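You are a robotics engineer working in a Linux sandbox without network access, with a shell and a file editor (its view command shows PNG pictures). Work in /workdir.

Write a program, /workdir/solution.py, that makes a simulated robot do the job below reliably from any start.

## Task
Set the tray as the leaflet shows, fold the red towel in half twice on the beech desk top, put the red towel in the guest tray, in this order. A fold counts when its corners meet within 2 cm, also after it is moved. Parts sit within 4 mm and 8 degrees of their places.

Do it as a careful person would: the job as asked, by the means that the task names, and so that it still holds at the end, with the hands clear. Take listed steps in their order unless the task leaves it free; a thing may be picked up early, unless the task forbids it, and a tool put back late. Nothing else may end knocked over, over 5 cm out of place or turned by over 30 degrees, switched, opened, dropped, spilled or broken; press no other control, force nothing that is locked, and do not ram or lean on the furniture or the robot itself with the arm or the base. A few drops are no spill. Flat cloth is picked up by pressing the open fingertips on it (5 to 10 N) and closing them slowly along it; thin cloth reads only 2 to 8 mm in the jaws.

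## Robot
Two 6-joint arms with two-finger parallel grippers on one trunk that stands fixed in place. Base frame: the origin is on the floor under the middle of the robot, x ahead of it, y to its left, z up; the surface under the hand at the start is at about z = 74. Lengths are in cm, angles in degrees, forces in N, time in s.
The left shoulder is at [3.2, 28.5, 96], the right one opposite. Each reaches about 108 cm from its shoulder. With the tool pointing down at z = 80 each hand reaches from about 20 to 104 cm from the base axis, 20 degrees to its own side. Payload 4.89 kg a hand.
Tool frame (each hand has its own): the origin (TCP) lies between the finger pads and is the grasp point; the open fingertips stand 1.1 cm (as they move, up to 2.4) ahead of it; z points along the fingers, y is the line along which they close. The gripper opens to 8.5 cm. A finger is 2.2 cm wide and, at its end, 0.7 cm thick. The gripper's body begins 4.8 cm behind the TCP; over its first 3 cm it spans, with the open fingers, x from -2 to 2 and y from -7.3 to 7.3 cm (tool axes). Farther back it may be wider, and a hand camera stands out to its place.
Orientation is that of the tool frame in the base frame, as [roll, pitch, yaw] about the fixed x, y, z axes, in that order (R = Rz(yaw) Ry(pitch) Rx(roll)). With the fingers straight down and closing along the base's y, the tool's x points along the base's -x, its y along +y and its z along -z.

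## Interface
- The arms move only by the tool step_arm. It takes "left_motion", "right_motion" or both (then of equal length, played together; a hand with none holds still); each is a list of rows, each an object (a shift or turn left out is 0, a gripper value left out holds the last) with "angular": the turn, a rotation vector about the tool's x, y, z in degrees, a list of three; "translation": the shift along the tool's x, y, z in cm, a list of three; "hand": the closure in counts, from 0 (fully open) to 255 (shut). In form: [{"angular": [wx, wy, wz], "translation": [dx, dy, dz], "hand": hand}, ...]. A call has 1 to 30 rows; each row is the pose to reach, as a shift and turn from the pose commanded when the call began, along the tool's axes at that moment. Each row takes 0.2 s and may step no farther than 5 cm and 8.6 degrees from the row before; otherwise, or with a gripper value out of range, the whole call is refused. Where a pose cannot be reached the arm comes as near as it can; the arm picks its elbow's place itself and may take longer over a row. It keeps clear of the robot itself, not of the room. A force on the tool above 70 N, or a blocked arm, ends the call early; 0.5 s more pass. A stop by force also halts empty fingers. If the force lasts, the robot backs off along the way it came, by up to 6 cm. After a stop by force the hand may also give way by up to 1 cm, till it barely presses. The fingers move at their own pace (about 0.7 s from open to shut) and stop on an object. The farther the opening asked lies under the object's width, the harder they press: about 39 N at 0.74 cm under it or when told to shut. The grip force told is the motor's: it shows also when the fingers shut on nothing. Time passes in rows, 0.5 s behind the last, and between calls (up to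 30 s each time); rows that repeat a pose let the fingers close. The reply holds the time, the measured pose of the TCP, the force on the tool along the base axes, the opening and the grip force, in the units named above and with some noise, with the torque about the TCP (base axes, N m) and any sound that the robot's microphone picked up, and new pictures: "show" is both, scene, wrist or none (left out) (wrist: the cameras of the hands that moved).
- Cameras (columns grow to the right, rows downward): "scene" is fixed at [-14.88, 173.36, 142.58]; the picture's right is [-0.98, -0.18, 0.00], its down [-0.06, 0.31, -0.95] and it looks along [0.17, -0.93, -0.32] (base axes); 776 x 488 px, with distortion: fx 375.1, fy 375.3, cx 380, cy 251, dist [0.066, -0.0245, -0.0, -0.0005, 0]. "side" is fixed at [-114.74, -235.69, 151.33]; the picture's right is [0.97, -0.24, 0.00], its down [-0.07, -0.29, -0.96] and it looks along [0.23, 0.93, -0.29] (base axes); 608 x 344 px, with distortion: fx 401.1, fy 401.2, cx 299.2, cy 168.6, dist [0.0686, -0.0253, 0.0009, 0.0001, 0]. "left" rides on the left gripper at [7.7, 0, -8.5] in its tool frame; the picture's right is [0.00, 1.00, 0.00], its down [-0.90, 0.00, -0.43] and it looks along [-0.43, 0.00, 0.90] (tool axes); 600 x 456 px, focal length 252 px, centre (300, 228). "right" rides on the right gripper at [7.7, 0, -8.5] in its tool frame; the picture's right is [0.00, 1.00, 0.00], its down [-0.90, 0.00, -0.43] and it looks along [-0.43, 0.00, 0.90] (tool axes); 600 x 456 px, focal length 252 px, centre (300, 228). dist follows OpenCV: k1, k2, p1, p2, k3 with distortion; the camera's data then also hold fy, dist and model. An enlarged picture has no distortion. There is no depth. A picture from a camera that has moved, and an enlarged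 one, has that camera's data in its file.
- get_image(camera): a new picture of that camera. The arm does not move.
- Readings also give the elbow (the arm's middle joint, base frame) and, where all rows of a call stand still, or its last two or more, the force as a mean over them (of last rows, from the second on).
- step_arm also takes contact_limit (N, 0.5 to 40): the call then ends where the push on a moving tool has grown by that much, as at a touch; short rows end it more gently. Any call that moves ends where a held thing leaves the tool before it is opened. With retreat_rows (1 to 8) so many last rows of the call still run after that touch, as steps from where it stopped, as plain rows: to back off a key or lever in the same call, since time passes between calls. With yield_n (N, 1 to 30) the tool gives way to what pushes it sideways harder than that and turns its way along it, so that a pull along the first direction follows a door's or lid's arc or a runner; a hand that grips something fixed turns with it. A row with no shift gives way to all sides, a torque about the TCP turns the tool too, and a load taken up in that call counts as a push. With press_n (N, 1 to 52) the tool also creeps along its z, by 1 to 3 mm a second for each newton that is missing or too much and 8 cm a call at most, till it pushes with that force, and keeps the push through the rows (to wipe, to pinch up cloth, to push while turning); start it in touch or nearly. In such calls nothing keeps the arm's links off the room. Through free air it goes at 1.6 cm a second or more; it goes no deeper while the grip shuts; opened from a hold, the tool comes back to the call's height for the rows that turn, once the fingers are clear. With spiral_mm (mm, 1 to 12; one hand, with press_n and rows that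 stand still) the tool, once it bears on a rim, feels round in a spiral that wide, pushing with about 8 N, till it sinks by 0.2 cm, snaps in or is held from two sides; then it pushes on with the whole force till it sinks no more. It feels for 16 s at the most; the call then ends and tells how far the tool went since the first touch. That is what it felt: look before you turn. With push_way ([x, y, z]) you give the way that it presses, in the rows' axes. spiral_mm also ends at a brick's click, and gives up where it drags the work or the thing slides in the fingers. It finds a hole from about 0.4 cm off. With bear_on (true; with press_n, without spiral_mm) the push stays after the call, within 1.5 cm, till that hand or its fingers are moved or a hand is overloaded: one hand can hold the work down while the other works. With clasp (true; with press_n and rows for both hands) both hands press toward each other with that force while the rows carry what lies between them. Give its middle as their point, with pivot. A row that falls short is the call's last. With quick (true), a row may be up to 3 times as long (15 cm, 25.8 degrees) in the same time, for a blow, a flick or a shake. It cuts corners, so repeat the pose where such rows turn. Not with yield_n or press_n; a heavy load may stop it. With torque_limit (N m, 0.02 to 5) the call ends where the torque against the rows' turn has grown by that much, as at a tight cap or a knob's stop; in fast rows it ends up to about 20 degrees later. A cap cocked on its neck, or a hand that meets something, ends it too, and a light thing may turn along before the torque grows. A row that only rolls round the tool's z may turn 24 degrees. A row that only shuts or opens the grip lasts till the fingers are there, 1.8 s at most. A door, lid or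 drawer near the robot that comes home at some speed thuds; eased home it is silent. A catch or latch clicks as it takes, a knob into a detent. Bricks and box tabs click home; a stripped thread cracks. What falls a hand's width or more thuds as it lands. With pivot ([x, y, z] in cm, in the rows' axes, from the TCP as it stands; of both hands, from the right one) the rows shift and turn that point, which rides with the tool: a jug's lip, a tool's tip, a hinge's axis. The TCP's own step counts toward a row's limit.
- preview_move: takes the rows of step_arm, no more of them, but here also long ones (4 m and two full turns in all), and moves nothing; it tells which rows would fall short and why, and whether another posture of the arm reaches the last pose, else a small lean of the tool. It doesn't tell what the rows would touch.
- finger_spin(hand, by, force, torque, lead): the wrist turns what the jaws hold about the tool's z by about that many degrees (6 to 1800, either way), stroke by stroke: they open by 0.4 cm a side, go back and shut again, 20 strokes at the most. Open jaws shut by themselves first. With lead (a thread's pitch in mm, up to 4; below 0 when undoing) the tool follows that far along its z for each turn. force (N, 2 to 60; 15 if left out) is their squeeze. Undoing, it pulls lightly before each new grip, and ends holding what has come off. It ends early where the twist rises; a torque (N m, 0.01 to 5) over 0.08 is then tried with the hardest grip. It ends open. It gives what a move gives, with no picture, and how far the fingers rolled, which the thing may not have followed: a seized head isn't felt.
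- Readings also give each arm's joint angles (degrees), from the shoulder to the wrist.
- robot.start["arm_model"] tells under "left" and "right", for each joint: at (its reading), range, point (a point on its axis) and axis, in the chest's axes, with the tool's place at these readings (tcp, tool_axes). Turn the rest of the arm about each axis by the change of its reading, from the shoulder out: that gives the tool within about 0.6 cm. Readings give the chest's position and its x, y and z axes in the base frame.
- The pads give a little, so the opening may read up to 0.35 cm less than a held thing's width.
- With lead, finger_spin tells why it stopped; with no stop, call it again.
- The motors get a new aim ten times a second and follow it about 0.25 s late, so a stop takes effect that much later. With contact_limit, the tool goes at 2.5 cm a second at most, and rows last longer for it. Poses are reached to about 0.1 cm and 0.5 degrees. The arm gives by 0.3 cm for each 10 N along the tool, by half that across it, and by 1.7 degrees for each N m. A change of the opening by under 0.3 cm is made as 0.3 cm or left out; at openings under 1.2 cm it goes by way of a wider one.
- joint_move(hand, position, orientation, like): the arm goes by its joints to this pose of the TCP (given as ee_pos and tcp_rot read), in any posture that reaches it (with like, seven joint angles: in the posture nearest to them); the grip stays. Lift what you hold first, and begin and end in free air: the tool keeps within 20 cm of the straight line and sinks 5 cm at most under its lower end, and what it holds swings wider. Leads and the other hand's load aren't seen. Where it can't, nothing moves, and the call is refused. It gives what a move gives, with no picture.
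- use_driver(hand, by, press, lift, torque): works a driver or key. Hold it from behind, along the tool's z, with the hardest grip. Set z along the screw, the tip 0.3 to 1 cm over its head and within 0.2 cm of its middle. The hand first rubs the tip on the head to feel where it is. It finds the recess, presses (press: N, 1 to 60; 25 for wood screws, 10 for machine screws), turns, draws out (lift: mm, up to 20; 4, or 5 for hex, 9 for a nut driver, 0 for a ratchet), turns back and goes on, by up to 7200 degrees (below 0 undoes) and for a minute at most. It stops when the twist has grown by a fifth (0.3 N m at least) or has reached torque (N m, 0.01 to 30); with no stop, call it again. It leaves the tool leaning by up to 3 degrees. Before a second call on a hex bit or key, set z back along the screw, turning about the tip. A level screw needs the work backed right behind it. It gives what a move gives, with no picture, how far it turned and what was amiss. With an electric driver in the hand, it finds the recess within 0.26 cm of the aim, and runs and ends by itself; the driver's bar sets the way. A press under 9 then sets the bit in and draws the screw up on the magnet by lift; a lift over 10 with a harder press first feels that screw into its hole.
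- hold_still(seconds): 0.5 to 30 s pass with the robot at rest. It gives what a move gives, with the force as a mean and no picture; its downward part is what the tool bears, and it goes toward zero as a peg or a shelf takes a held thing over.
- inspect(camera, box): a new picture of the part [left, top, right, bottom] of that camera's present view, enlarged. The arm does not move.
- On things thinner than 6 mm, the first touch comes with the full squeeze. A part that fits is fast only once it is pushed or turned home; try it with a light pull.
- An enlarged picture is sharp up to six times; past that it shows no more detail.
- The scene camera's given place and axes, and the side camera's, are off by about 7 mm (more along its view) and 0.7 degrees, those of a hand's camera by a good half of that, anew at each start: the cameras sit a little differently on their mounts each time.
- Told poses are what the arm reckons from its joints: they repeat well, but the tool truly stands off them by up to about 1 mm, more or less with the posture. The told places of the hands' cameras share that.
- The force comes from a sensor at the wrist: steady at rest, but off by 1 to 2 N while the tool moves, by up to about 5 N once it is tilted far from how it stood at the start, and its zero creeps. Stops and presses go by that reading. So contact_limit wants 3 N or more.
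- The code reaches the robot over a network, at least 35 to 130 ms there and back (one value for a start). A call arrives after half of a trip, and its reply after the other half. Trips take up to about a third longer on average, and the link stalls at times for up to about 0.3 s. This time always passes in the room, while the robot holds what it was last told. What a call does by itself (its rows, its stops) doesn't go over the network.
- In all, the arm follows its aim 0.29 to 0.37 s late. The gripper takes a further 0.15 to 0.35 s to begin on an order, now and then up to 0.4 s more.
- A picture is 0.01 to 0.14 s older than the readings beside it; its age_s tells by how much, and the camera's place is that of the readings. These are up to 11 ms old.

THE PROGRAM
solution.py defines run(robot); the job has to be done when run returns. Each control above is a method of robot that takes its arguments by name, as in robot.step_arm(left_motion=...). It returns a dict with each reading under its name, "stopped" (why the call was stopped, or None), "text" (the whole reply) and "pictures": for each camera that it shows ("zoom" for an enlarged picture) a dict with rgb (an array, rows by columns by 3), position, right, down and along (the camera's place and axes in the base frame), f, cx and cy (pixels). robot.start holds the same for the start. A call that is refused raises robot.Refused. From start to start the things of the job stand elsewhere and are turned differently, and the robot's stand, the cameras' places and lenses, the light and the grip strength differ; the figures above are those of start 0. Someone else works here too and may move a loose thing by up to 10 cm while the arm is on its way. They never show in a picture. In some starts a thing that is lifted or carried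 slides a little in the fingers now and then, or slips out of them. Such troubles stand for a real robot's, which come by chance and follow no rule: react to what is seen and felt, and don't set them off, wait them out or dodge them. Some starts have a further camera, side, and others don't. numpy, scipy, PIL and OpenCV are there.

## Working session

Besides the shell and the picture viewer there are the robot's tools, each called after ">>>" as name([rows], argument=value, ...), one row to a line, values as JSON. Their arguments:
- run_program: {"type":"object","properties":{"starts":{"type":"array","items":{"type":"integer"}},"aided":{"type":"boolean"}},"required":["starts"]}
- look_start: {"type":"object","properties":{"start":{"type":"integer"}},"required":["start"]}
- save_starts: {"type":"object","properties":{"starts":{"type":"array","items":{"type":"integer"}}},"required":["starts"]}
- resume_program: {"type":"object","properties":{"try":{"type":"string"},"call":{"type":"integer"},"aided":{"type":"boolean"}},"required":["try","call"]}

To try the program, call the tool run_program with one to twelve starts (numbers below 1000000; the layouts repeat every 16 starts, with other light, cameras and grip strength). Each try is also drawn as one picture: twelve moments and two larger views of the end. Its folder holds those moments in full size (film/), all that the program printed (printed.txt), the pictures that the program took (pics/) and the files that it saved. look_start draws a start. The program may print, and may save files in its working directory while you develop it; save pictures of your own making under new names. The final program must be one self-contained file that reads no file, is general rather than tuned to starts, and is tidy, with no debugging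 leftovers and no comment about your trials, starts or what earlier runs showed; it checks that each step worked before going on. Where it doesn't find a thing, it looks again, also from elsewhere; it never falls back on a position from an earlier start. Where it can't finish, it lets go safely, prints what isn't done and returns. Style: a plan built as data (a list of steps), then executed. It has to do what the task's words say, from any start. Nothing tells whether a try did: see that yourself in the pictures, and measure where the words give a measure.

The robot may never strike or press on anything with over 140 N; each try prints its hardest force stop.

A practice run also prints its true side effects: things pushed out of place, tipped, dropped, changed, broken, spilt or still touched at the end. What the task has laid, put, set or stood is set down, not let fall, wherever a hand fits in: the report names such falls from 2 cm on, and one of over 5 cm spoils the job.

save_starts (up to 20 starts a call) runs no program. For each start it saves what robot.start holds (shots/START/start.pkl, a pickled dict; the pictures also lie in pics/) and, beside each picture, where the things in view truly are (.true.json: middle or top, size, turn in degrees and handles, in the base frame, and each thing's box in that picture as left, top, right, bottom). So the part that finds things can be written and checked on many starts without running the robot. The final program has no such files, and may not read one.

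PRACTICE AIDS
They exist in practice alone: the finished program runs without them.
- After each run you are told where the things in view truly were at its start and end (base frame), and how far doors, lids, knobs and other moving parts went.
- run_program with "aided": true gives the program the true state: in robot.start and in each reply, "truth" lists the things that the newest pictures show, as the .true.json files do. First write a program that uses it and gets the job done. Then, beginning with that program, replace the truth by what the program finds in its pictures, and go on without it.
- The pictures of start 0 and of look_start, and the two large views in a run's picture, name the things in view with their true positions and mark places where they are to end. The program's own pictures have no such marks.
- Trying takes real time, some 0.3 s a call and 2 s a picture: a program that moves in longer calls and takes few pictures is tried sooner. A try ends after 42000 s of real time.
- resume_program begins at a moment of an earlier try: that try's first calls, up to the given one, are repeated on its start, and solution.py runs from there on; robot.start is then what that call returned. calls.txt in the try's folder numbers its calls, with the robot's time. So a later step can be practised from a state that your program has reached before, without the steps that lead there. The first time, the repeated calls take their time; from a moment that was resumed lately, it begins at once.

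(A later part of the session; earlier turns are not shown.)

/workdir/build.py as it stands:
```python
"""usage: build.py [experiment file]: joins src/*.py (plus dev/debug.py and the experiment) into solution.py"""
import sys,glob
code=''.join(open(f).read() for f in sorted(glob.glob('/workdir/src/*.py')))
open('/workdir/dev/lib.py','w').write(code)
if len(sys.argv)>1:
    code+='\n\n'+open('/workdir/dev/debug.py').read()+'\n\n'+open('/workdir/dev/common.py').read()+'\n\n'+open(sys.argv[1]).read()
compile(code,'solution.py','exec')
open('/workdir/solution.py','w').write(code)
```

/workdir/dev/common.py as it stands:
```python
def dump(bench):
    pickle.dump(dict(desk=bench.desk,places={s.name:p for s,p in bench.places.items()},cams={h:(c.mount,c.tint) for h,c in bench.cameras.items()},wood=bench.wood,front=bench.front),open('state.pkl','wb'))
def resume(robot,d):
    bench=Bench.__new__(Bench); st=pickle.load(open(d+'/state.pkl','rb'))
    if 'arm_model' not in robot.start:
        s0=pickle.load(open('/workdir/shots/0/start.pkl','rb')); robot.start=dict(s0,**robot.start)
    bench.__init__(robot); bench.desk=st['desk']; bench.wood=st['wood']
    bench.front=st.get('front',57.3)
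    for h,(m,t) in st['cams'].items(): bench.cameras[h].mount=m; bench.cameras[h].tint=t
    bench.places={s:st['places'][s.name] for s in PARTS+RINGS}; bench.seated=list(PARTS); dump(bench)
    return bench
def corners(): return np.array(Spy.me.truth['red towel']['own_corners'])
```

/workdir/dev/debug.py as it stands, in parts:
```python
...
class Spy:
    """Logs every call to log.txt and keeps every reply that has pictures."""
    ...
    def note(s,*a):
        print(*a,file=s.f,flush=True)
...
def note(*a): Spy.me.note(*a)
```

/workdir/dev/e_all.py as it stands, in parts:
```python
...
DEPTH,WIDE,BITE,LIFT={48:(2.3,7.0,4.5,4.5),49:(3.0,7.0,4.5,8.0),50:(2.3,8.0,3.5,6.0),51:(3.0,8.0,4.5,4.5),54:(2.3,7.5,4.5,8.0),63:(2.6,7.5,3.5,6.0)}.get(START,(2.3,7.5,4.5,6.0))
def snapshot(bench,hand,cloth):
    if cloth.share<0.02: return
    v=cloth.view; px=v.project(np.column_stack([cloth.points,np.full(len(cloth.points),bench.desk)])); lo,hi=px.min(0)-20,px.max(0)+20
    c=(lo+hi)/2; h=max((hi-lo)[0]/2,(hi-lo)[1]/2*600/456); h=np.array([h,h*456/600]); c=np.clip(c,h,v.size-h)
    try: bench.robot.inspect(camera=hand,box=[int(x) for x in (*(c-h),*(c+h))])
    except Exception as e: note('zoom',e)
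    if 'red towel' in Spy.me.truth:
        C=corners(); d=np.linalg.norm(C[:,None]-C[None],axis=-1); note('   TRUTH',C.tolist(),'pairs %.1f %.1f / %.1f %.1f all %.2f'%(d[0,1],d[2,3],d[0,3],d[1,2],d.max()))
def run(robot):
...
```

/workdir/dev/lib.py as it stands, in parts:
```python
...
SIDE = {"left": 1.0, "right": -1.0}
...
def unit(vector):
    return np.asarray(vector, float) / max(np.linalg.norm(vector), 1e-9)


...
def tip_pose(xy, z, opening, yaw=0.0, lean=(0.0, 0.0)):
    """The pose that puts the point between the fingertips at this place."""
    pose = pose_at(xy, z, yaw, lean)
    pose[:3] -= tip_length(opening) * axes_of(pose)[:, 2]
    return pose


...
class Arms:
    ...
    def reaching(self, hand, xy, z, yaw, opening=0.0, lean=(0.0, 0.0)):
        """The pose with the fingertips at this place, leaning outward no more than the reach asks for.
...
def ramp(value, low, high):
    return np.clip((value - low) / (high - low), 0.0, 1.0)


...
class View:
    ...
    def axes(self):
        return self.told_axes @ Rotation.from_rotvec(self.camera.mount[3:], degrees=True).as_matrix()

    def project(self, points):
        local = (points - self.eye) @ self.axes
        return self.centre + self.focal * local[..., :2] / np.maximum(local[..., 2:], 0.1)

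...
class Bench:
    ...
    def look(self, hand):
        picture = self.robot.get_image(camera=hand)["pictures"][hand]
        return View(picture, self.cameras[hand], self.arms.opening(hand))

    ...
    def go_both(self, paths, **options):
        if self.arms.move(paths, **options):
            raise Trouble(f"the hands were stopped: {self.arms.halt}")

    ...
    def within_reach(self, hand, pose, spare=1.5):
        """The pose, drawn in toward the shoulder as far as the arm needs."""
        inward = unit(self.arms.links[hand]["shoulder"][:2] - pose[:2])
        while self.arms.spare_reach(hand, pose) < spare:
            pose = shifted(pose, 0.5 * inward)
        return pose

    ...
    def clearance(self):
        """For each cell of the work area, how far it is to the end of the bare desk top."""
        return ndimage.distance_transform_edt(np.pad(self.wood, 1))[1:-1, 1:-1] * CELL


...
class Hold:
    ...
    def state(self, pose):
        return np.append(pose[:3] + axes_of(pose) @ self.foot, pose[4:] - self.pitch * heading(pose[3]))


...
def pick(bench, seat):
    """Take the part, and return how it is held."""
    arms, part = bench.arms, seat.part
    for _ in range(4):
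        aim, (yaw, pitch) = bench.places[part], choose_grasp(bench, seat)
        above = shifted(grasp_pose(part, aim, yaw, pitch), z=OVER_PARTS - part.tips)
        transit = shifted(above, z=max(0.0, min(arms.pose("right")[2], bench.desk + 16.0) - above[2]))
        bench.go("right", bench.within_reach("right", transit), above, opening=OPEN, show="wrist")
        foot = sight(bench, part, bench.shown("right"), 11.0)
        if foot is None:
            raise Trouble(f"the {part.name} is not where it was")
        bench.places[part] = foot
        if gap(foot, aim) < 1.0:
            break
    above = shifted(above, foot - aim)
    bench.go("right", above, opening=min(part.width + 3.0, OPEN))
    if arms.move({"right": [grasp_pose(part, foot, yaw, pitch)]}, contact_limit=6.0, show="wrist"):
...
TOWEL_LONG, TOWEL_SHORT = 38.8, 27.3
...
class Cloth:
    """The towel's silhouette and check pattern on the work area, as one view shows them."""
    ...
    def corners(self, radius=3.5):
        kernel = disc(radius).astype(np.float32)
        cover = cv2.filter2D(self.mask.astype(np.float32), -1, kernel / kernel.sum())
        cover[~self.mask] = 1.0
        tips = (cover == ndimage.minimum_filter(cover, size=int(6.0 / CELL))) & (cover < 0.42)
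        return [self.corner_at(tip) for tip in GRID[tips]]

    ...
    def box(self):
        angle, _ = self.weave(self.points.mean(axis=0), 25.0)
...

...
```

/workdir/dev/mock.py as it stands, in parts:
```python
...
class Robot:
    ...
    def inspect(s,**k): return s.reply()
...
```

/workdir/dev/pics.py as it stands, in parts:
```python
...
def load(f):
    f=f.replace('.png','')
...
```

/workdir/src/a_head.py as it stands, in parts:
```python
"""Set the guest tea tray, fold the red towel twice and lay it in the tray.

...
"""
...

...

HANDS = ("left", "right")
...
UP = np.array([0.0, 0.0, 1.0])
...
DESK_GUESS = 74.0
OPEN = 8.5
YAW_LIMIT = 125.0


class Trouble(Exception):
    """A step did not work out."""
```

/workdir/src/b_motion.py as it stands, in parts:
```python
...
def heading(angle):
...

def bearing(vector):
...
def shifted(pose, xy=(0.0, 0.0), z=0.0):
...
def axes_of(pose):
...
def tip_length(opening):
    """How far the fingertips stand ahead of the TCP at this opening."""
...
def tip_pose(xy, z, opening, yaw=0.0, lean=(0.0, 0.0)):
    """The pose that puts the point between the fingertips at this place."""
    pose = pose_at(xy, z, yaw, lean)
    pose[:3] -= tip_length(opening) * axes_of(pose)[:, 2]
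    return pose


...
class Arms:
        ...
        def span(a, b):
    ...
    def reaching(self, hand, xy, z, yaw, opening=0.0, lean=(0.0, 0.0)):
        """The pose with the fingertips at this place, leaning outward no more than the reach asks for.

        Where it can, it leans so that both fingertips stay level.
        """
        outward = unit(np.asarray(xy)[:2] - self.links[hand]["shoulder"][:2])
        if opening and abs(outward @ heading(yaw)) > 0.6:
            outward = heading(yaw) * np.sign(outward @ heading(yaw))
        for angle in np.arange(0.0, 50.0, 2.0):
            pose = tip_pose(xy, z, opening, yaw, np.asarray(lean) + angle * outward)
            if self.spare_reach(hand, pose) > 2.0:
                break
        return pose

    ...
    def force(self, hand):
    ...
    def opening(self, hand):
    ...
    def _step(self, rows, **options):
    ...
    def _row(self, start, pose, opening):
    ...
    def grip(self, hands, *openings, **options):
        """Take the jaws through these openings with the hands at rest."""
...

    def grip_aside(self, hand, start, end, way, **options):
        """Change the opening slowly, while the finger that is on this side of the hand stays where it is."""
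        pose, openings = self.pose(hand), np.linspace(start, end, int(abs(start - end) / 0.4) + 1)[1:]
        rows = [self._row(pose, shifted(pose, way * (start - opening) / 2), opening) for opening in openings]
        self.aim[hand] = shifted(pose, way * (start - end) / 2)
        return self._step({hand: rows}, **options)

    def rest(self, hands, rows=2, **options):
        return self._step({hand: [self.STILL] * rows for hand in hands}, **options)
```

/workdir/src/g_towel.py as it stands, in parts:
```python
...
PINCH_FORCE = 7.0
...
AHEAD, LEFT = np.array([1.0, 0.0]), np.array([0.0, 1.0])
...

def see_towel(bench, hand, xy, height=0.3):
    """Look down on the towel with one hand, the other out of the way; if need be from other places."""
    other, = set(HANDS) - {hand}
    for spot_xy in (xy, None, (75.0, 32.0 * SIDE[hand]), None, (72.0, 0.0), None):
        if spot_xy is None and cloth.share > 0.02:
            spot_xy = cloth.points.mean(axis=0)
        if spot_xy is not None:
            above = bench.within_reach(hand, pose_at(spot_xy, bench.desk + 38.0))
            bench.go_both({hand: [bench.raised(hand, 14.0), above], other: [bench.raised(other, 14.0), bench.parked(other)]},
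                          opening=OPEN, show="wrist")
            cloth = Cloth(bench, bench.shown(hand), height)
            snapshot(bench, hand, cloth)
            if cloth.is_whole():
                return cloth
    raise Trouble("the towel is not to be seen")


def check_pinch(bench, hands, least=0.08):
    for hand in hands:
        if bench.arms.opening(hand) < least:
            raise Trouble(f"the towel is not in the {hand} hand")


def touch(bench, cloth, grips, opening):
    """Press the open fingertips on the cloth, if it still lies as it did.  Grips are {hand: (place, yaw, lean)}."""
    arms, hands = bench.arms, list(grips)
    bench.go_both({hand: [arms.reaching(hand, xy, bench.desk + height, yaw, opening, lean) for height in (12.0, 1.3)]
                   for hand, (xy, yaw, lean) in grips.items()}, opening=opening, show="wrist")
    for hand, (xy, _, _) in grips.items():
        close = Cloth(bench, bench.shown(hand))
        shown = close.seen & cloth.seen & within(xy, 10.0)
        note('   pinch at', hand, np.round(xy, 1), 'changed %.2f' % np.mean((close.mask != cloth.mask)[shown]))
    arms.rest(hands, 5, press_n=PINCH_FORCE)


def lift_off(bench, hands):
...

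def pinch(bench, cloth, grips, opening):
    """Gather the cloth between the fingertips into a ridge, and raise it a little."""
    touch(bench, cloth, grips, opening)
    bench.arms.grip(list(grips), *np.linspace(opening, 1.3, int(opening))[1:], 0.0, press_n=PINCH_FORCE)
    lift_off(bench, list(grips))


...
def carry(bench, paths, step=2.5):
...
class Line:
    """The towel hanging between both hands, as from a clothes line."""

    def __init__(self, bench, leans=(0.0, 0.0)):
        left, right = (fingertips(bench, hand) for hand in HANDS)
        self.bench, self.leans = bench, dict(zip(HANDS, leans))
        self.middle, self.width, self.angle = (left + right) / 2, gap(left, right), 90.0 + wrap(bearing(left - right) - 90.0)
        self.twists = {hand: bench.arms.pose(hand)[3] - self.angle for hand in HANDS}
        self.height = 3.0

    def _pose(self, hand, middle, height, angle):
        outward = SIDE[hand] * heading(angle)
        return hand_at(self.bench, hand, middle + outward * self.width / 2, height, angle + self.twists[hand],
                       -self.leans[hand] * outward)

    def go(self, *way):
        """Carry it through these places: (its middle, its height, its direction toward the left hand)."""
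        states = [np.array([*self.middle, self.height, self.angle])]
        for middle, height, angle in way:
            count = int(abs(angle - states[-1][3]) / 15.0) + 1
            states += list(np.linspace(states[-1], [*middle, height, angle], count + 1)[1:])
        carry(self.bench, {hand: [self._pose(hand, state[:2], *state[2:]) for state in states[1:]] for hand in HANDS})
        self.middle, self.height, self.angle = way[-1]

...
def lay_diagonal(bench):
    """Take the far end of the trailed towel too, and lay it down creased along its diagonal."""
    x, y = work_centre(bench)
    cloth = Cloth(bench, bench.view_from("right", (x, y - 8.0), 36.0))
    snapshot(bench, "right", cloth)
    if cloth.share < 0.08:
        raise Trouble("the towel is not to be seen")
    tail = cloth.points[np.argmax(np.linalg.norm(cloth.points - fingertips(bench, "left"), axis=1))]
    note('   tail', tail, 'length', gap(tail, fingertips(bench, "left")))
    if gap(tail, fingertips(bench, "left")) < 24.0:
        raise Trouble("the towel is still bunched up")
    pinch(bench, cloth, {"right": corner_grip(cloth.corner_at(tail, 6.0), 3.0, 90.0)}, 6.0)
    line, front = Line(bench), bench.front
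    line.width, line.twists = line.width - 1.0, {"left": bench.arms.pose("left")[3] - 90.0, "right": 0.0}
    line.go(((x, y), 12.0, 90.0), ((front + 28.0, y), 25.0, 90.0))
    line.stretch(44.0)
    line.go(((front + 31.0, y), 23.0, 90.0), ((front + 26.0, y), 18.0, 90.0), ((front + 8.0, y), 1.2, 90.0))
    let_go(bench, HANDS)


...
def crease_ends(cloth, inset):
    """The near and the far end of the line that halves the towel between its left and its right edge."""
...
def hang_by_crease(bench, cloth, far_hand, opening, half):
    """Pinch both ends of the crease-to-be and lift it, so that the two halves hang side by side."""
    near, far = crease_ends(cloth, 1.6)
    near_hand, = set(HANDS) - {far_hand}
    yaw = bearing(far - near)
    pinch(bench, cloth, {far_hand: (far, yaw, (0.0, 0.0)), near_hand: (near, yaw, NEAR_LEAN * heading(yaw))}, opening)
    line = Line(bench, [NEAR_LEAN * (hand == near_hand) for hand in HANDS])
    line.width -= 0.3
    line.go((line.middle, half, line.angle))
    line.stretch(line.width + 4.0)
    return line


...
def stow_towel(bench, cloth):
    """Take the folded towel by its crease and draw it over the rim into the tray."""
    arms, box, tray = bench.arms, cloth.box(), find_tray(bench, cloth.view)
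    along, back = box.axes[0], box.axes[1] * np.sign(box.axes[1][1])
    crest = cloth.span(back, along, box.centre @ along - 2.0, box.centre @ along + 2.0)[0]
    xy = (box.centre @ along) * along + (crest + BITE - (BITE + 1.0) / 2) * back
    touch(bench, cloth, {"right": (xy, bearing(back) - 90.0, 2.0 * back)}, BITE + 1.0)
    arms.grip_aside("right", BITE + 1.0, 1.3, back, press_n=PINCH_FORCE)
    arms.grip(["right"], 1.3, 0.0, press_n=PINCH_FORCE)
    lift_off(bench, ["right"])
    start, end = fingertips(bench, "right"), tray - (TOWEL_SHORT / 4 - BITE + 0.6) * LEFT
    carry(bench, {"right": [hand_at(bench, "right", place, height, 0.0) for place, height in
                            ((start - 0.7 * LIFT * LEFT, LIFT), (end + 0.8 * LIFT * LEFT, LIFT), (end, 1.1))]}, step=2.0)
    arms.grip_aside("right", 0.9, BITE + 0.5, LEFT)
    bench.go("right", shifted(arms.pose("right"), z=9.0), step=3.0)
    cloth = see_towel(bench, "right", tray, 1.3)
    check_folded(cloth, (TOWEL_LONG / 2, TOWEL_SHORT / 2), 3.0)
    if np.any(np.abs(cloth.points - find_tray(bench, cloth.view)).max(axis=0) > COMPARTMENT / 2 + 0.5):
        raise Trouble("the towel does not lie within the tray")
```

```bash
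cd /workdir && python3 - <<'EOF'
import re
p='src/b_motion.py'; s=open(p).read()
old=s[s.index('    def grip_aside'):s.index('    def rest')]
new='''    def grip_aside(self, ways, start, end, **options):
        """Change the opening slowly, while the finger that is on the given side of each hand stays where it is."""
        rows, openings = {}, np.linspace(start, end, int(abs(start - end) / 0.4) + 1)[1:]
        for hand, way in ways.items():
            pose = self.pose(hand)
            rows[hand] = [self._row(pose, shifted(pose, way * (start - opening) / 2), opening) for opening in openings]
            self.aim[hand] = shifted(pose, way * (start - end) / 2)
        return self._step(rows, **options)

'''
s=s.replace(old,new)
s=s.replace('''    pose[:3] -= tip_length(opening) * axes_of(pose)[:, 2]
    return pose
''','''    axes = axes_of(pose)
    pose[:3] += FINGER_WIDTH / 2 * abs(axes[2, 0]) * UP - tip_length(opening) * axes[:, 2]
    return pose
''')
open(p,'w').write(s)
p='src/a_head.py'; s=open(p).read()
s=s.replace('OPEN = 8.5\nYAW_LIMIT = 125.0\n','OPEN = 8.5\nFINGER_WIDTH = 2.2\n'); open(p,'w').write(s)
p='src/g_towel.py'; s=open(p).read()
s=s.replace('def touch(bench, cloth, grips, opening):','def touch(bench, cloth, grips, opening, force=PINCH_FORCE):')
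s=s.replace('for height in (12.0, 1.3)]','for height in (12.0, 0.9)]')
s=s.replace('''    arms.rest(hands, 5, press_n=PINCH_FORCE)
''','''    for _ in range(4):
        arms.rest(hands, 4, press_n=force)
        if min(arms.force(hand)[2] for hand in hands) > 0.7 * force:
            return
    raise Trouble("the fingers do not bear on the towel")
''')
s=s.replace('''def pinch(bench, cloth, grips, opening):''','''def pinch(bench, cloth, grips, opening, force=PINCH_FORCE):''')
s=s.replace('''    touch(bench, cloth, grips, opening)
    bench.arms.grip(list(grips), *np.linspace(opening, 1.3, int(opening))[1:], 0.0, press_n=PINCH_FORCE)''','''    touch(bench, cloth, grips, opening, force)
    bench.arms.grip(list(grips), *np.linspace(opening, 1.3, int(opening))[1:], 0.0, press_n=force, show="wrist")''')
s=s.replace('''def check_pinch(bench, hands, least=0.08):
    for hand in hands:
        if bench.arms.opening(hand) < least:''','''def check_pinch(bench, hands):
    for hand in hands:
        if not 0.08 < bench.arms.opening(hand) < 2.0:''')
s=s.replace('arms.grip_aside("right", BITE + 1.0, 1.3, back,','arms.grip_aside({"right": back}, BITE + 1.0, 1.3,').replace('arms.grip_aside("right", 0.9, BITE + 0.5, LEFT)','arms.grip_aside({"right": LEFT}, 0.9, BITE + 0.5)')
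open(p,'w').write(s)
EOF
grep -n "YAW_LIMIT\|tip_pose" src/*.py | cut -c1-140
cat > dev/e_x.py <<'EOF'
NEAR_LEAN=18.0; DEPTH,WIDE,BITE,LIFT=2.6,7.0,5.0,5.0
def snapshot(bench,hand,cloth):
    if cloth.share<0.02: return
    v=cloth.view; px=v.project(np.column_stack([cloth.points,np.full(len(cloth.points),bench.desk)])); lo,hi=px.min(0)-20,px.max(0)+20
    c=(lo+hi)/2; h=max((hi-lo)[0]/2,(hi-lo)[1]/2*600/456); h=np.array([h,h*456/600]); c=np.clip(c,h,v.size-h)
    try: bench.robot.inspect(camera=hand,box=[int(x) for x in (*(c-h),*(c+h))])
    except Exception as e: note('zoom',e)
    if 'red towel' in Spy.me.truth:
        C=corners(); d=np.linalg.norm(C[:,None]-C[None],axis=-1); note('   TRUTH',C.tolist(),'all %.2f'%d.max())
def ridge(bench,cloth,force,opening):
    near,far=crease_ends(cloth,1.6); yaw=bearing(far-near); near=near+1.0*heading(yaw)
    pinch(bench,cloth,{'right':(far,yaw,(0,0)),'left':(near,yaw,NEAR_LEAN*heading(yaw))},opening,force)
    line=Line(bench,[NEAR_LEAN,0]); line.width-=0.3; line.go((line.middle,TOWEL_SHORT/2+0.5,line.angle))
    return line
def slay(bench,cloth,bite):
    arms=bench.arms; box=cloth.box(); aside,away=(a*np.sign(a[i]) for a,i in zip(box.axes,(1,0))); yaw=bearing(away); grips={}
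    for hand,sg,inset in (('left',-1,2.6),('right',1,1.8)):
        x=box.centre@away+sg*(box.size[1]/2-inset); edge=cloth.span(aside,away,x-1,x+1)[1]
        grips[hand]=(x*away+(edge-bite+(bite+0.8)/2)*aside,yaw,NEAR_LEAN*away*(sg<0)-2.0*aside)
    touch(bench,cloth,grips,bite+0.8)
    arms.grip_aside(dict.fromkeys(HANDS,-aside),bite+0.8,1.3,press_n=7.0,show='wrist')
    arms.grip(HANDS,1.3,0.0,press_n=7.0); lift_off(bench,HANDS)
    line=Line(bench,[NEAR_LEAN,0]); line.width-=0.3; hang=TOWEL_SHORT-bite; x=line.middle[0]; yt=0.0
    line.go((np.array([x,yt+8]),hang+2,180.0))
    line.go((np.array([x,yt+1]),hang-2,180.0),(np.array([x,yt-17]),10.0,180.0))
    C=corners(); tail=C[np.argsort(C[:,2])[:2]].mean(0); note('tail',tail); r=TOWEL_SHORT/2-bite; crest=tail[1]-TOWEL_SHORT/2
    line.go(*[(np.array([x,crest+(r-0.6)*np.sin(np.radians(a))]),0.5+(r-0.8)*np.cos(np.radians(a)),180.0) for a in (0,25,50)])
    C=corners(); tail=C[np.argsort(C[:,2])[:2]].mean(0); note('tail',tail)
    line.go((np.array([x,tail[1]-bite-0.3]),3.0,180.0),(np.array([x,tail[1]-bite]),0.9,180.0))
    arms.rest(HANDS,3,press_n=4.0)
    arms.grip_aside(dict.fromkeys(HANDS,-LEFT),0.9,bite+1.5,press_n=4.0,show='wrist')
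    bench.go_both({h:[bench.within_reach(h,shifted(arms.pose(h),z=9.0))] for h in HANDS},step=3.0)
    return see_towel(bench,'right',(x,yt-7),0.8)
def run(robot):
    robot=Spy(robot); bench=resume(robot,'/workdir/runs/015_start63')
    k=int(os.getcwd().split('/')[-1][:3])-16; note('variant',k)
    cloth=Cloth(bench,bench.look('right'),0.4)
    if k==0: ridge(bench,cloth,16.0,6.5)
    if k==1: slay(bench,cloth,3.8)
    if k==2: ridge(bench,cloth,28.0,6.5)
EOF
python3 build.py dev/e_x.py
```

```text
src/b_motion.py:50:def tip_pose(xy, z, opening, yaw=0.0, lean=(0.0, 0.0)):
src/b_motion.py:106:            pose = tip_pose(xy, z, opening, yaw, np.asarray(lean) + angle * outward)
src/d_bench.py:99:    bench.go("right", *(tip_pose(xy, bench.desk + height, OPEN) for height in (10.0, 2.0)))
src/d_bench.py:100:    if arms.move({"right": [tip_pose(xy, bench.desk - 2.0, OPEN)]}, step=0.25, contact_limit=4.0):
src/e_tray.py:36:    return tip_pose(foot, foot[2] + part.tips, part.width, yaw, pitch * heading(yaw))
src/g_towel.py:144:        reach = bench.arms.spare_reach(hand, tip_pose(xy, bench.desk, 0.0, yaw))
```

```bash
cd /workdir && python3 - <<'EOF'
p='src/b_motion.py'; s=open(p).read()
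s=s.replace('''    axes = axes_of(pose)
    pose[:3] += FINGER_WIDTH / 2 * abs(axes[2, 0]) * UP - tip_length(opening) * axes[:, 2]
    return pose
''','''    pose[:3] -= tip_length(opening) * axes_of(pose)[:, 2]
    return pose
''')
s=s.replace('''                break
        return pose
''','''                break
        return shifted(pose, z=FINGER_WIDTH / 2 * abs(axes_of(pose)[2, 0]))
''')
s=s.replace("The pose with the fingertips at this place, leaning","The pose with the fingertips' lowest edge at this place, leaning")
open(p,'w').write(s)
EOF
python3 build.py dev/e_x.py
```

```text
(no output)
```

>>> resume_program(try="015_start63", call=115, aided=true)

```text
start 63: the program crashed; ended at 313 s after 2 calls; force stops 0; side effects: none; picture: runs/016_start63/film.png
truly, at the start (base frame, cm): clay cup middle [91.0, -3.0, 77.6], turned -171.0 degrees; tea strainer middle [77.9, -11.0, 76.4], turned -62.0 degrees; clay lid middle [81.6, 0.2, 75.5], turned 166.0 degrees; sugar pot middle [86.2, -14.9, 76.8], turned 110.0 degrees; red towel middle [87.2, 31.9, 75.6], its own corners [[81.0, 31.4, 74.8], [84.6, 22.3, 74.1], [100.3, 44.0, 74.1], [87.1, 48.8, 74.1]], 37% lying open; beech desk top top [92.8, 4.0, 74.0], turned -90.0 degrees; guest tray top [79.0, -30.5, 74.5], turned -90.0 degrees; guest tray middle [84.6, -30.5, 75.0], turned -90.0 degrees
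truly, at the end (base frame, cm): clay cup middle [97.1, -35.1, 78.1], turned -171.0 degrees; tea strainer middle [97.2, -35.1, 80.1], turned -61.0 degrees; clay lid middle [97.3, -35.2, 83.4], turned 165.0 degrees; sugar pot middle [97.0, -25.5, 77.3], turned 96.0 degrees; red towel middle [78.3, 4.1, 74.2], its own corners [[69.2, -9.9, 74.1], [68.5, 17.8, 74.1], [68.3, 17.4, 74.6], [70.0, -10.1, 74.8]], 50% lying open; beech desk top top [92.8, 4.0, 74.0], turned -90.0 degrees; guest tray top [79.0, -30.5, 74.5], turned -90.0 degrees; guest tray leaflet middle [111.8, 13.5, 87.3], turned -88.0 degrees; guest tray middle [84.6, -30.5, 75.0], turned -90.0 degrees
Traceback (most recent call last):
  File "solution.py", line 1369, in run
    if k==0: ridge(bench,cloth,16.0,6.5)
             ~~~~~^^^^^^^^^^^^^^^^^^^^^^
  File "solution.py", line 1343, in ridge
    pinch(bench,cloth,{'right':(far,yaw,(0,0)),'left':(near,yaw,NEAR_LEAN*heading(yaw))},opening,force)
    ~~~~~^^^^^^^^^^^^^^^^^^^^^^^^^^^^^^^^^^^^^^^^^^^^^^^^^^^^^^^^^^^^^^^^^^^^^^^^^^^^^^^^^^^^^^^^^^^^^^
  File "solution.py", line 1040, in pinch
    touch(bench, cloth, grips, opening, force)
    ~~~~~^^^^^^^^^^^^^^^^^^^^^^^^^^^^^^^^^^^^^
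  File "solution.py", line 1019, in touch
    bench.go_both({hand: [arms.reaching(hand, xy, bench.desk + height, yaw, opening, lean) for height in (12.0, 0.9)]
    ~~~~~~~~~~~~~^^^^^^^^^^^^^^^^^^^^^^^^^^^^^^^^^^^^^^^^^^^^^^^^^^^^^^^^^^^^^^^^^^^^^^^^^^^^^^^^^^^^^^^^^^^^^^^^^^^^
  File "solution.py", line 503, in go_both
    raise Trouble(f"the hands were stopped: {self.arms.halt}")
<run_path>.Trouble: the hands were stopped: it fell short
```

>>> resume_program(try="015_start63", call=115, aided=true)

```text
start 63: the program crashed; ended at 312 s after 2 calls; force stops 0; side effects: none; picture: runs/017_start63/film.png
truly, at the start (base frame, cm): clay cup middle [91.0, -3.0, 77.6], turned -171.0 degrees; tea strainer middle [77.9, -11.0, 76.4], turned -62.0 degrees; clay lid middle [81.6, 0.2, 75.5], turned 166.0 degrees; sugar pot middle [86.2, -14.9, 76.8], turned 110.0 degrees; red towel middle [87.2, 31.9, 75.6], its own corners [[81.0, 31.4, 74.8], [84.6, 22.3, 74.1], [100.3, 44.0, 74.1], [87.1, 48.8, 74.1]], 37% lying open; beech desk top top [92.8, 4.0, 74.0], turned -90.0 degrees; guest tray top [79.0, -30.5, 74.5], turned -90.0 degrees; guest tray middle [84.6, -30.5, 75.0], turned -90.0 degrees
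truly, at the end (base frame, cm): clay cup middle [97.1, -35.1, 78.1], turned -171.0 degrees; clay lid middle [97.3, -35.2, 83.4], turned 165.0 degrees; sugar pot middle [97.0, -25.5, 77.3], turned 96.0 degrees; red towel middle [78.3, 4.1, 74.2], its own corners [[69.2, -9.9, 74.1], [68.5, 17.8, 74.1], [68.3, 17.4, 74.6], [70.0, -10.1, 74.8]], 50% lying open; beech desk top top [92.8, 4.0, 74.0], turned -90.0 degrees; guest tray top [79.0, -30.5, 74.5], turned -90.0 degrees; guest tray leaflet middle [111.8, 13.5, 87.3], turned -88.0 degrees
Traceback (most recent call last):
  File "solution.py", line 1370, in run
    if k==1: slay(bench,cloth,3.8)
             ~~~~^^^^^^^^^^^^^^^^^
  File "solution.py", line 1351, in slay
    touch(bench,cloth,grips,bite+0.8)
    ~~~~~^^^^^^^^^^^^^^^^^^^^^^^^^^^^
  File "solution.py", line 1019, in touch
    bench.go_both({hand: [arms.reaching(hand, xy, bench.desk + height, yaw, opening, lean) for height in (12.0, 0.9)]
    ~~~~~~~~~~~~~^^^^^^^^^^^^^^^^^^^^^^^^^^^^^^^^^^^^^^^^^^^^^^^^^^^^^^^^^^^^^^^^^^^^^^^^^^^^^^^^^^^^^^^^^^^^^^^^^^^^
  File "solution.py", line 503, in go_both
    raise Trouble(f"the hands were stopped: {self.arms.halt}")
<run_path>.Trouble: the hands were stopped: it fell short
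```

```bash
cd /workdir; cat > dev/short.sh <<'EOF'
for d in "$@"; do echo "== $d"; sed -n '/TRAY DONE\|variant/,$p' /workdir/runs/$d/log.txt | sed -E 's/ [0-9]+s step_arm t=[0-9.]+//; s/\] \[-?1[0-9][0-9]\.[^]]*\]/]/g; s/show=wrist//; s/, /,/g' | cut -c1-170 | awk '/^#/{printf "\n%s",$0;next}{sub(/^ +/," ");printf "%s",$0}' | sed -E 's/ +/ /g' | cut -c1-260; echo; done
EOF
sh dev/short.sh 016_start63 017_start63
```

```text
== 016_start63
variant 0
#1 1s get_image camera=right TEXT taken towel [[69.2,-9.9,74.1],[68.5,17.8,74.1],[68.3,17.4,74.6],[70.0,-10.1,74.8]] 0.5 76.2
#2 | l13 [70.75,4.51,86.66] F[-0.1,0.0,0.8] o6.51 | r13 [86.1,4.23,85.66] F[0.2,0.5,-0.1] o6.51 TEXT left hand out of reach,approached as far as the arm can: row 10 (row

== 017_start63
variant 1
#1 1s get_image camera=right TEXT taken towel [[69.2,-9.9,74.1],[68.5,17.8,74.1],[68.3,17.4,74.6],[70.0,-10.1,74.8]] 0.5 76.2
#2 | l11 [69.45,18.43,89.74] F[-0.2,0.1,0.6] o4.65 | r11 [83.73,15.09,90.38] F[0.8,0.3,-0.4] o4.65 TEXT left hand out of reach,approached as far as the arm can: row 7 (r
```

```bash
cd /workdir; ls runs | tail -5; cat runs/016_start63/log.txt | cut -c1-700; cat runs/017_start63/log.txt | cut -c1-700; python3 - <<'EOF'
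import pickle
for d in ('016','017'):
    r=pickle.load(open(f'/workdir/runs/{d}_start63/reply_002.pkl','rb')); print(r['text'][:1800]); print()
EOF
```

```text
015_start51
015_start54
015_start63
016_start63
017_start63
variant 0
#1 1s get_image camera=right TEXT taken
      towel [[69.2, -9.9, 74.1], [68.5, 17.8, 74.1], [68.3, 17.4, 74.6], [70.0, -10.1, 74.8]] 0.5 76.2
#2 13s step_arm t=313.1 | l13 [70.75, 4.51, 86.66] [179.8, 17.6, -178.8] F[-0.1, 0.0, 0.8] o6.51 | r13 [86.1, 4.23, 85.66] [-180.0, 8.9, -178.6] F[0.2, 0.5, -0.1] o6.51 show=wrist TEXT left hand out of reach, approached as far as the arm can: row 10 (row 10: the arm would meet the other arm; short by 1.2 cm and 0.0 degrees)
variant 1
#1 1s get_image camera=right TEXT taken
      towel [[69.2, -9.9, 74.1], [68.5, 17.8, 74.1], [68.3, 17.4, 74.6], [70.0, -10.1, 74.8]] 0.5 76.2
#2 10s step_arm t=311.6 | l11 [69.45, 18.43, 89.74] [-178.4, 16.1, -177.9] F[-0.2, 0.1, 0.6] o4.65 | r11 [83.73, 15.09, 90.38] [-178.1, 25.5, -177.5] F[0.8, 0.3, -0.4] o4.65 show=wrist TEXT left hand out of reach, approached as far as the arm can: row 7 (row 7: the arm would meet the other arm; short by 1.7 cm and 1.0 degrees) / right hand out of reach, approached as far as the arm can: row 7 (row 7: the arm would meet the other arm; short by 1.0 cm and 1.0 degrees)
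t: 313.1
left_ee_pos: [70.75, 4.51, 86.66]
left_tcp_rot: [179.8, 17.6, -178.8]
left_force: [-0.1, 0.0, 0.8]
left_torque: [-0.02, 0.01, 0.0]
left_opening: 6.51
left_grasp_force: 0.0
left_joint angles: [22.1, 37.5, 0.0, 87.9, 141.6, 97.1, 22.3]
left_elbow: [29.7, 31.59, 129.7]
left hand out of reach, approached as far as the arm can: row 10 (row 10: the arm would meet the other arm; short by 1.2 cm and 0.0 degrees)
right_ee_pos: [86.1, 4.23, 85.66]
right_tcp_rot: [-180.0, 8.9, -178.6]
right_force: [0.2, 0.5, -0.1]
right_torque: [-0.08, 0.02, -0.01]
right_opening: 6.51
right_grasp_force: 0.1
right_joint angles: [22.5, 67.6, 0.0, 28.3, 104.3, 93.2, 20.9]
right_elbow: [42.0, -26.31, 112.2]
left joints allow a turn about the tool's z of: [190.0, -150.0]
right joints allow a turn about the tool's z of: [150.0, -190.0]
chest position: [-0.01, -0.01, 96.01]
chest axes: [[1.0, 0.0, 0.0], [0.0, 1.0, 0.0], [0.0, 0.0, 1.0]]

t: 311.6
left_ee_pos: [69.45, 18.43, 89.74]
left_tcp_rot: [-178.4, 16.1, -177.9]
left_force: [-0.2, 0.1, 0.6]
left_torque: [-0.04, 0.0, 0.01]
left_opening: 4.65
left_grasp_force: 0.0
left_joint angles: [9.6, 26.6, 0.0, 100.7, 143.4, 91.7, 11.3]
left_elbow: [24.7, 38.09, 134.0]
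left hand out of reach, approached as far as the arm can: row 7 (row 7: the arm would meet the other arm; short by 1.7 cm and 1.0 degrees)
right_ee_pos: [83.73, 15.09, 90.38]
right_tcp_rot: [-178.1, 25.5, -177.5]
right_force: [0.8, 0.3, -0.4]
right_torque: [-0.06, 0.06, 0.0]
right_opening: 4.65
right_grasp_force: 0.1
right_joint angles: [31.8, 67.1, 0.0, 28.7, 117.6, 103.8, 27.0]
right_elbow: [38.9, -20.81, 112.5]
right hand out of reach, approached as far as the arm can: row 7 (row 7: the arm would meet the other arm; short by 1.0 cm and 1.0 degrees)
left joints allow a turn about the tool's z of: [40.0, -60.0]
right joints allow a turn about the tool's z of: [140.0, -200.0]
chest position: [-0.02, -0.01, 96.01]
chest axes: [[1.0, -0.0001, 0.0001], [0.0001, 1.0, -0.0001], [-0.0001, 0.0001, 1.0]]
```

```bash
cd /workdir && cat > dev/e_prev.py <<'EOF'
def run(robot):
    raw=robot; robot=Spy(robot); bench=resume(robot,'/workdir/runs/015_start63'); arms=bench.arms; first=[1]
    def ok(poses):
        order=sorted(poses,key=lambda h:-poses[h][0]); rows={}
        for i,h in enumerate(order):
            a=arms.pose(h); p=poses[h]; away=shifted(p,(-4.0*i,14*SIDE[h]*i),8)
            rows[h]=[arms._row(a,q,3.0) for q in ((p,p,p) if i==0 else (a,away,p))]
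        r=raw.preview_move(**{h+'_motion':x for h,x in rows.items()}); t=r['text']
        if first: first.pop(); print(list(r),t)
        if 'short' not in t: return '.'
        if len(first)==0 and not hasattr(ok,'s'): ok.s=1; print(t)
        return 'X' if 'other arm' in t else 'r'
    for far,y in (('right',-12),('right',4),('left',-4),('left',14)):
        near,=set(HANDS)-{far}
        for d in (13,15,17):
            s=''
            for fl in (0,10):
                for nl in (12,16,20,24,28,32):
                    s+=ok({far:tip_pose((82,y),74,0,0,(fl,0)),near:tip_pose((82-d,y),74,0,0,(nl,0))})
                s+=' '
            print('inline far',far,y,'d',d,s)
    for yaws in ((90,-90),(0,0),(45,-45),(-90,90)):
        for d in (13,15,17):
            print('side',yaws,d,''.join(ok({h:tip_pose((74,SIDE[h]*d/2),74,0,yw,(0,-SIDE[h]*l)) for h,yw in zip(HANDS,yaws)}) for l in (0,4,8,12,16)))
    for h in HANDS:
        for y in (-15,0,15):
            print('level',h,y,[''.join(ok({h:tip_pose((57,y),74,0,yw,(l,0))}) for l in (45,60,75,90)) for yw in (-90,0,90)])
EOF
python3 build.py dev/e_prev.py
```

```text
(no output)
```

>>> resume_program(try="015_start63", call=115)

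```text
start 63: the program ran to its end; ended at 333 s after 276 calls; force stops 0; side effects: none; picture: runs/018_start63/film.png
truly, at the start (base frame, cm): clay cup middle [91.0, -3.0, 77.6], turned -171.0 degrees; tea strainer middle [77.9, -11.0, 76.4], turned -62.0 degrees; clay lid middle [81.6, 0.2, 75.5], turned 166.0 degrees; sugar pot middle [86.2, -14.9, 76.8], turned 110.0 degrees; red towel middle [87.2, 31.9, 75.6], its own corners [[81.0, 31.4, 74.8], [84.6, 22.3, 74.1], [100.3, 44.0, 74.1], [87.1, 48.8, 74.1]], 37% lying open; beech desk top top [92.8, 4.0, 74.0], turned -90.0 degrees; guest tray top [79.0, -30.5, 74.5], turned -90.0 degrees; guest tray middle [84.6, -30.5, 75.0], turned -90.0 degrees
truly, at the end (base frame, cm): clay cup middle [97.1, -35.1, 78.1], turned -171.0 degrees; tea strainer middle [97.2, -35.1, 80.1], turned -61.0 degrees; clay lid middle [97.3, -35.2, 83.4], turned 165.0 degrees; sugar pot middle [97.0, -25.5, 77.3], turned 96.0 degrees; red towel middle [78.3, 4.1, 74.2], its own corners [[69.2, -9.9, 74.1], [68.5, 17.8, 74.1], [68.3, 17.4, 74.6], [70.0, -10.1, 74.8]], 50% lying open; beech desk top top [92.8, 4.0, 74.0], turned -90.0 degrees; guest tray top [79.0, -30.5, 74.5], turned -90.0 degrees
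['stopped', 'text', 'left hand would fall short', 'pictures'] left hand would fall short: row 3 (row 3: the arm would meet the other arm; short by 2.5 cm and 0.0 degrees; another posture of the arm reaches the last pose)
left hand would fall short: row 3 (row 3: the arm would meet the other arm; short by 2.5 cm and 0.0 degrees; another posture of the arm reaches the last pose)
inline far right -12 d 13 X..... XXXX.. 
inline far right -12 d 15 ...... XXX... 
inline far right -12 d 17 ...... XX.... 
inline far right 4 d 13 ...... XXX... 
inline far right 4 d 15 ...... XX.... 
inline far right 4 d 17 ...... X..... 
inline far left -4 d 13 XXXXXX XXXXXX 
inline far left -4 d 15 XXXXXX XXXXXX 
inline far left -4 d 17 XXXXXX XXXXXX 
inline far left 14 d 13 X..... XXXX.. 
inline far left 14 d 15 ...... XXX... 
inline far left 14 d 17 ...... XX.... 
side (90, -90) 13 .....
side (90, -90) 15 .....
side (90, -90) 17 .....
side (0, 0) 13 .....
side (0, 0) 15 .....
side (0, 0) 17 .....
side (45, -45) 13 .....
side (45, -45) 15 .....
side (45, -45) 17 .....
side (-90, 90) 13 .....
side (-90, 90) 15 .....
side (-90, 90) 17 .....
level left -15 ['....', '....', '....']
level left 0 ['....', '....', '....']
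level left 15 ['...r', '...r', '...r']
level right -15 ['...r', '...r', '...r']
level right 0 ['....', '....', '....']
level right 15 ['....', '....', '....']
```

```bash
cd /workdir; cat runs/018_start63/printed.txt | cut -c1-600
```

```text
['stopped', 'text', 'left hand would fall short', 'pictures'] left hand would fall short: row 3 (row 3: the arm would meet the other arm; short by 2.5 cm and 0.0 degrees; another posture of the arm reaches the last pose)
left hand would fall short: row 3 (row 3: the arm would meet the other arm; short by 2.5 cm and 0.0 degrees; another posture of the arm reaches the last pose)
inline far right -12 d 13 X..... XXXX.. 
inline far right -12 d 15 ...... XXX... 
inline far right -12 d 17 ...... XX.... 
inline far right 4 d 13 ...... XXX... 
inline far right 4 d 15 ...... XX.... 
inline far right 4 d 17 ...... X..... 
inline far left -4 d 13 XXXXXX XXXXXX 
inline far left -4 d 15 XXXXXX XXXXXX 
inline far left -4 d 17 XXXXXX XXXXXX 
inline far left 14 d 13 X..... XXXX.. 
inline far left 14 d 15 ...... XXX... 
inline far left 14 d 17 ...... XX.... 
side (90, -90) 13 .....
side (90, -90) 15 .....
side (90, -90) 17 .....
side (0, 0) 13 .....
side (0, 0) 15 .....
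side (0, 0) 17 .....
side (45, -45) 13 .....
side (45, -45) 15 .....
side (45, -45) 17 .....
side (-90, 90) 13 .....
side (-90, 90) 15 .....
side (-90, 90) 17 .....
level left -15 ['....', '....', '....']
level left 0 ['....', '....', '....']
level left 15 ['...r', '...r', '...r']
level right -15 ['...r', '...r', '...r']
level right 0 ['....', '....', '....']
level right 15 ['....', '....', '....']
```

```bash
cd /workdir
python3 - <<'EOF'
p='src/g_towel.py'; s=open(p).read()
s=s.replace('''def see_towel(''','''def hands_at(bench, grips, height, opening=0.0):
    """Poses for grips {hand: (place, yaw, lean)}.  A hand that stands close behind the other leans back from it."""
    poses, far = {}, None
    for hand in sorted(grips, key=lambda hand: -grips[hand][0][0]):
        xy, yaw, lean = grips[hand]
        if far:
            way = grips[far][0] - xy
            needed = poses[far][4:] @ unit(way) + 15.0 - 1.5 * (np.linalg.norm(way) - 15.0)
            lean = lean + max(needed, 0.0) * ramp(unit(way)[0], 0.0, 0.5) * unit(way)
        poses[hand], far = bench.arms.reaching(hand, xy, bench.desk + height, yaw, opening, lean), hand
    return poses


def along_path(stations):
    return {hand: [poses[hand] for poses in stations] for hand in stations[0]}


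def see_towel(''')
s=s.replace('''    bench.go_both({hand: [arms.reaching(hand, xy, bench.desk + height, yaw, opening, lean) for height in (12.0, 0.9)]
                   for hand, (xy, yaw, lean) in grips.items()}, opening=opening, show="wrist")''','''    bench.go_both(along_path([hands_at(bench, grips, height, opening) for height in (12.0, 0.9)]), opening=opening, show="wrist")''')
s=s.replace('''    def __init__(self, bench, leans=(0.0, 0.0)):''','''    def __init__(self, bench):''').replace('''        self.bench, self.leans = bench, dict(zip(HANDS, leans))''','''        self.bench = bench''')
old=s[s.index('    def _pose(self'):s.index('    def go(self, *way)')]
s=s.replace(old,'''    def _poses(self, middle, height, angle):
        half = heading(angle) * self.width / 2
        return hands_at(self.bench, {hand: (middle + SIDE[hand] * half, angle + self.twists[hand], np.zeros(2)) for hand in HANDS}, height)

''')
s=s.replace('''carry(self.bench, {hand: [self._pose(hand, state[:2], *state[2:]) for state in states[1:]] for hand in HANDS})''','''carry(self.bench, along_path([self._poses(state[:2], *state[2:]) for state in states[1:]]))''')
s=s.replace('''near_hand: (near, yaw, NEAR_LEAN * heading(yaw))}''','''near_hand: (near, yaw, (0.0, 0.0))}''').replace('''Line(bench, [NEAR_LEAN * (hand == near_hand) for hand in HANDS])''','Line(bench)')
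open(p,'w').write(s)
p='dev/e_x.py'; s=open(p).read()
s=s.replace("NEAR_LEAN*heading(yaw))}","(0,0))}").replace("Line(bench,[NEAR_LEAN,0])","Line(bench)").replace("near=near+1.0*heading(yaw)","near=near+0.7*heading(yaw)")
s=s.replace("(('left',-1,2.6),('right',1,1.8))","(('right',-1,2.3),('left',1,1.8))").replace("NEAR_LEAN*away*(sg<0)-2.0*aside","-2.0*aside")
s=s.replace("x=line.middle[0]; yt=0.0","x=line.middle[0]-3; yt=8.0").replace("180.0","0.0").replace("[:3])-16","[:3])-19")
s=s.replace("    touch(bench,cloth,grips,bite+0.8)","    bench.go('right',shifted(arms.pose('right'),(-14,-4),-14))\n    touch(bench,cloth,grips,bite+0.8)")
open(p,'w').write(s)
EOF
sed -n 1,200p dev/e_x.py | grep -n "0\.0" | cut -c1-200; python3 build.py dev/e_x.py
```

```text
3:    if cloth.share<0.02: return
23:    arms.grip(HANDS,1.3,0.0,press_n=7.0); lift_off(bench,HANDS)
25:    line.go((np.array([x,yt+8]),hang+2,0.0))
26:    line.go((np.array([x,yt+1]),hang-2,0.0),(np.array([x,yt-17]),10.0,0.0))
28:    line.go(*[(np.array([x,crest+(r-0.6)*np.sin(np.radians(a))]),0.5+(r-0.8)*np.cos(np.radians(a)),0.0) for a in (0,25,50)])
30:    line.go((np.array([x,tail[1]-bite-0.3]),3.0,0.0),(np.array([x,tail[1]-bite]),0.9,0.0))
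```

>>> resume_program(try="015_start63", call=115, aided=true)

```text
start 63: the program crashed; ended at 325 s after 5 calls; force stops 0; side effects: gt towel is still touched; picture: runs/019_start63/film.png
truly, at the start (base frame, cm): clay cup middle [91.0, -3.0, 77.6], turned -171.0 degrees; tea strainer middle [77.9, -11.0, 76.4], turned -62.0 degrees; clay lid middle [81.6, 0.2, 75.5], turned 166.0 degrees; sugar pot middle [86.2, -14.9, 76.8], turned 110.0 degrees; red towel middle [87.2, 31.9, 75.6], its own corners [[81.0, 31.4, 74.8], [84.6, 22.3, 74.1], [100.3, 44.0, 74.1], [87.1, 48.8, 74.1]], 37% lying open; beech desk top top [92.8, 4.0, 74.0], turned -90.0 degrees; guest tray top [79.0, -30.5, 74.5], turned -90.0 degrees; guest tray middle [84.6, -30.5, 75.0], turned -90.0 degrees
truly, at the end (base frame, cm): clay cup middle [97.1, -35.1, 78.1], turned -171.0 degrees; clay lid middle [97.3, -35.2, 83.4], turned 165.0 degrees; sugar pot middle [97.0, -25.5, 77.3], turned 96.0 degrees; red towel middle [78.7, 4.2, 74.9], its own corners [[70.3, -7.9, 74.1], [69.0, 15.6, 74.2], [68.3, 14.2, 74.7], [71.0, -7.9, 74.5]], 41% lying open; beech desk top top [92.8, 4.0, 74.0], turned -90.0 degrees; guest tray top [79.0, -30.5, 74.5], turned -90.0 degrees; guest tray leaflet middle [111.8, 13.5, 87.3], turned -88.0 degrees; guest tray middle [84.6, -30.5, 75.0], turned -90.0 degrees
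Traceback (most recent call last):
  File "solution.py", line 1385, in run
    if k==0: ridge(bench,cloth,16.0,6.5)
             ~~~~~^^^^^^^^^^^^^^^^^^^^^^
  File "solution.py", line 1358, in ridge
    pinch(bench,cloth,{'right':(far,yaw,(0,0)),'left':(near,yaw,(0,0))},opening,force)
    ~~~~~^^^^^^^^^^^^^^^^^^^^^^^^^^^^^^^^^^^^^^^^^^^^^^^^^^^^^^^^^^^^^^^^^^^^^^^^^^^^^
  File "solution.py", line 1058, in pinch
    lift_off(bench, list(grips))
    ~~~~~~~~^^^^^^^^^^^^^^^^^^^^
  File "solution.py", line 1049, in lift_off
    bench.go_both({hand: [shifted(bench.arms.pose(hand), z=3.0)] for hand in hands}, step=2.0, show="wrist")
    ~~~~~~~~~~~~~^^^^^^^^^^^^^^^^^^^^^^^^^^^^^^^^^^^^^^^^^^^^^^^^^^^^^^^^^^^^^^^^^^^^^^^^^^^^^^^^^^^^^^^^^^^
  File "solution.py", line 503, in go_both
    raise Trouble(f"the hands were stopped: {self.arms.halt}")
<run_path>.Trouble: the hands were stopped: it fell short
```

>>> resume_program(try="015_start63", call=115, aided=true)

```text
start 63: the program ran to its end; ended at 345 s after 17 calls; force stops 0; side effects: none; picture: runs/020_start63/film.png
truly, at the start (base frame, cm): clay cup middle [91.0, -3.0, 77.6], turned -171.0 degrees; tea strainer middle [77.9, -11.0, 76.4], turned -62.0 degrees; clay lid middle [81.6, 0.2, 75.5], turned 166.0 degrees; sugar pot middle [86.2, -14.9, 76.8], turned 110.0 degrees; red towel middle [87.2, 31.9, 75.6], its own corners [[81.0, 31.4, 74.8], [84.6, 22.3, 74.1], [100.3, 44.0, 74.1], [87.1, 48.8, 74.1]], 37% lying open; beech desk top top [92.8, 4.0, 74.0], turned -90.0 degrees; guest tray top [79.0, -30.5, 74.5], turned -90.0 degrees; guest tray middle [84.6, -30.5, 75.0], turned -90.0 degrees
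truly, at the end (base frame, cm): clay cup middle [97.1, -35.1, 78.1], turned -171.0 degrees; tea strainer middle [97.2, -35.1, 80.1], turned -61.0 degrees; clay lid middle [97.3, -35.2, 83.4], turned 165.0 degrees; sugar pot middle [97.0, -25.5, 77.3], turned 96.0 degrees; red towel middle [77.5, 1.0, 74.7], its own corners [[72.3, 9.3, 74.5], [66.0, 7.2, 74.1], [66.0, 7.0, 75.2], [72.0, 8.1, 74.1]], 27% lying open; beech desk top top [92.8, 4.0, 74.0], turned -90.0 degrees; guest tray top [79.0, -30.5, 74.5], turned -90.0 degrees
```

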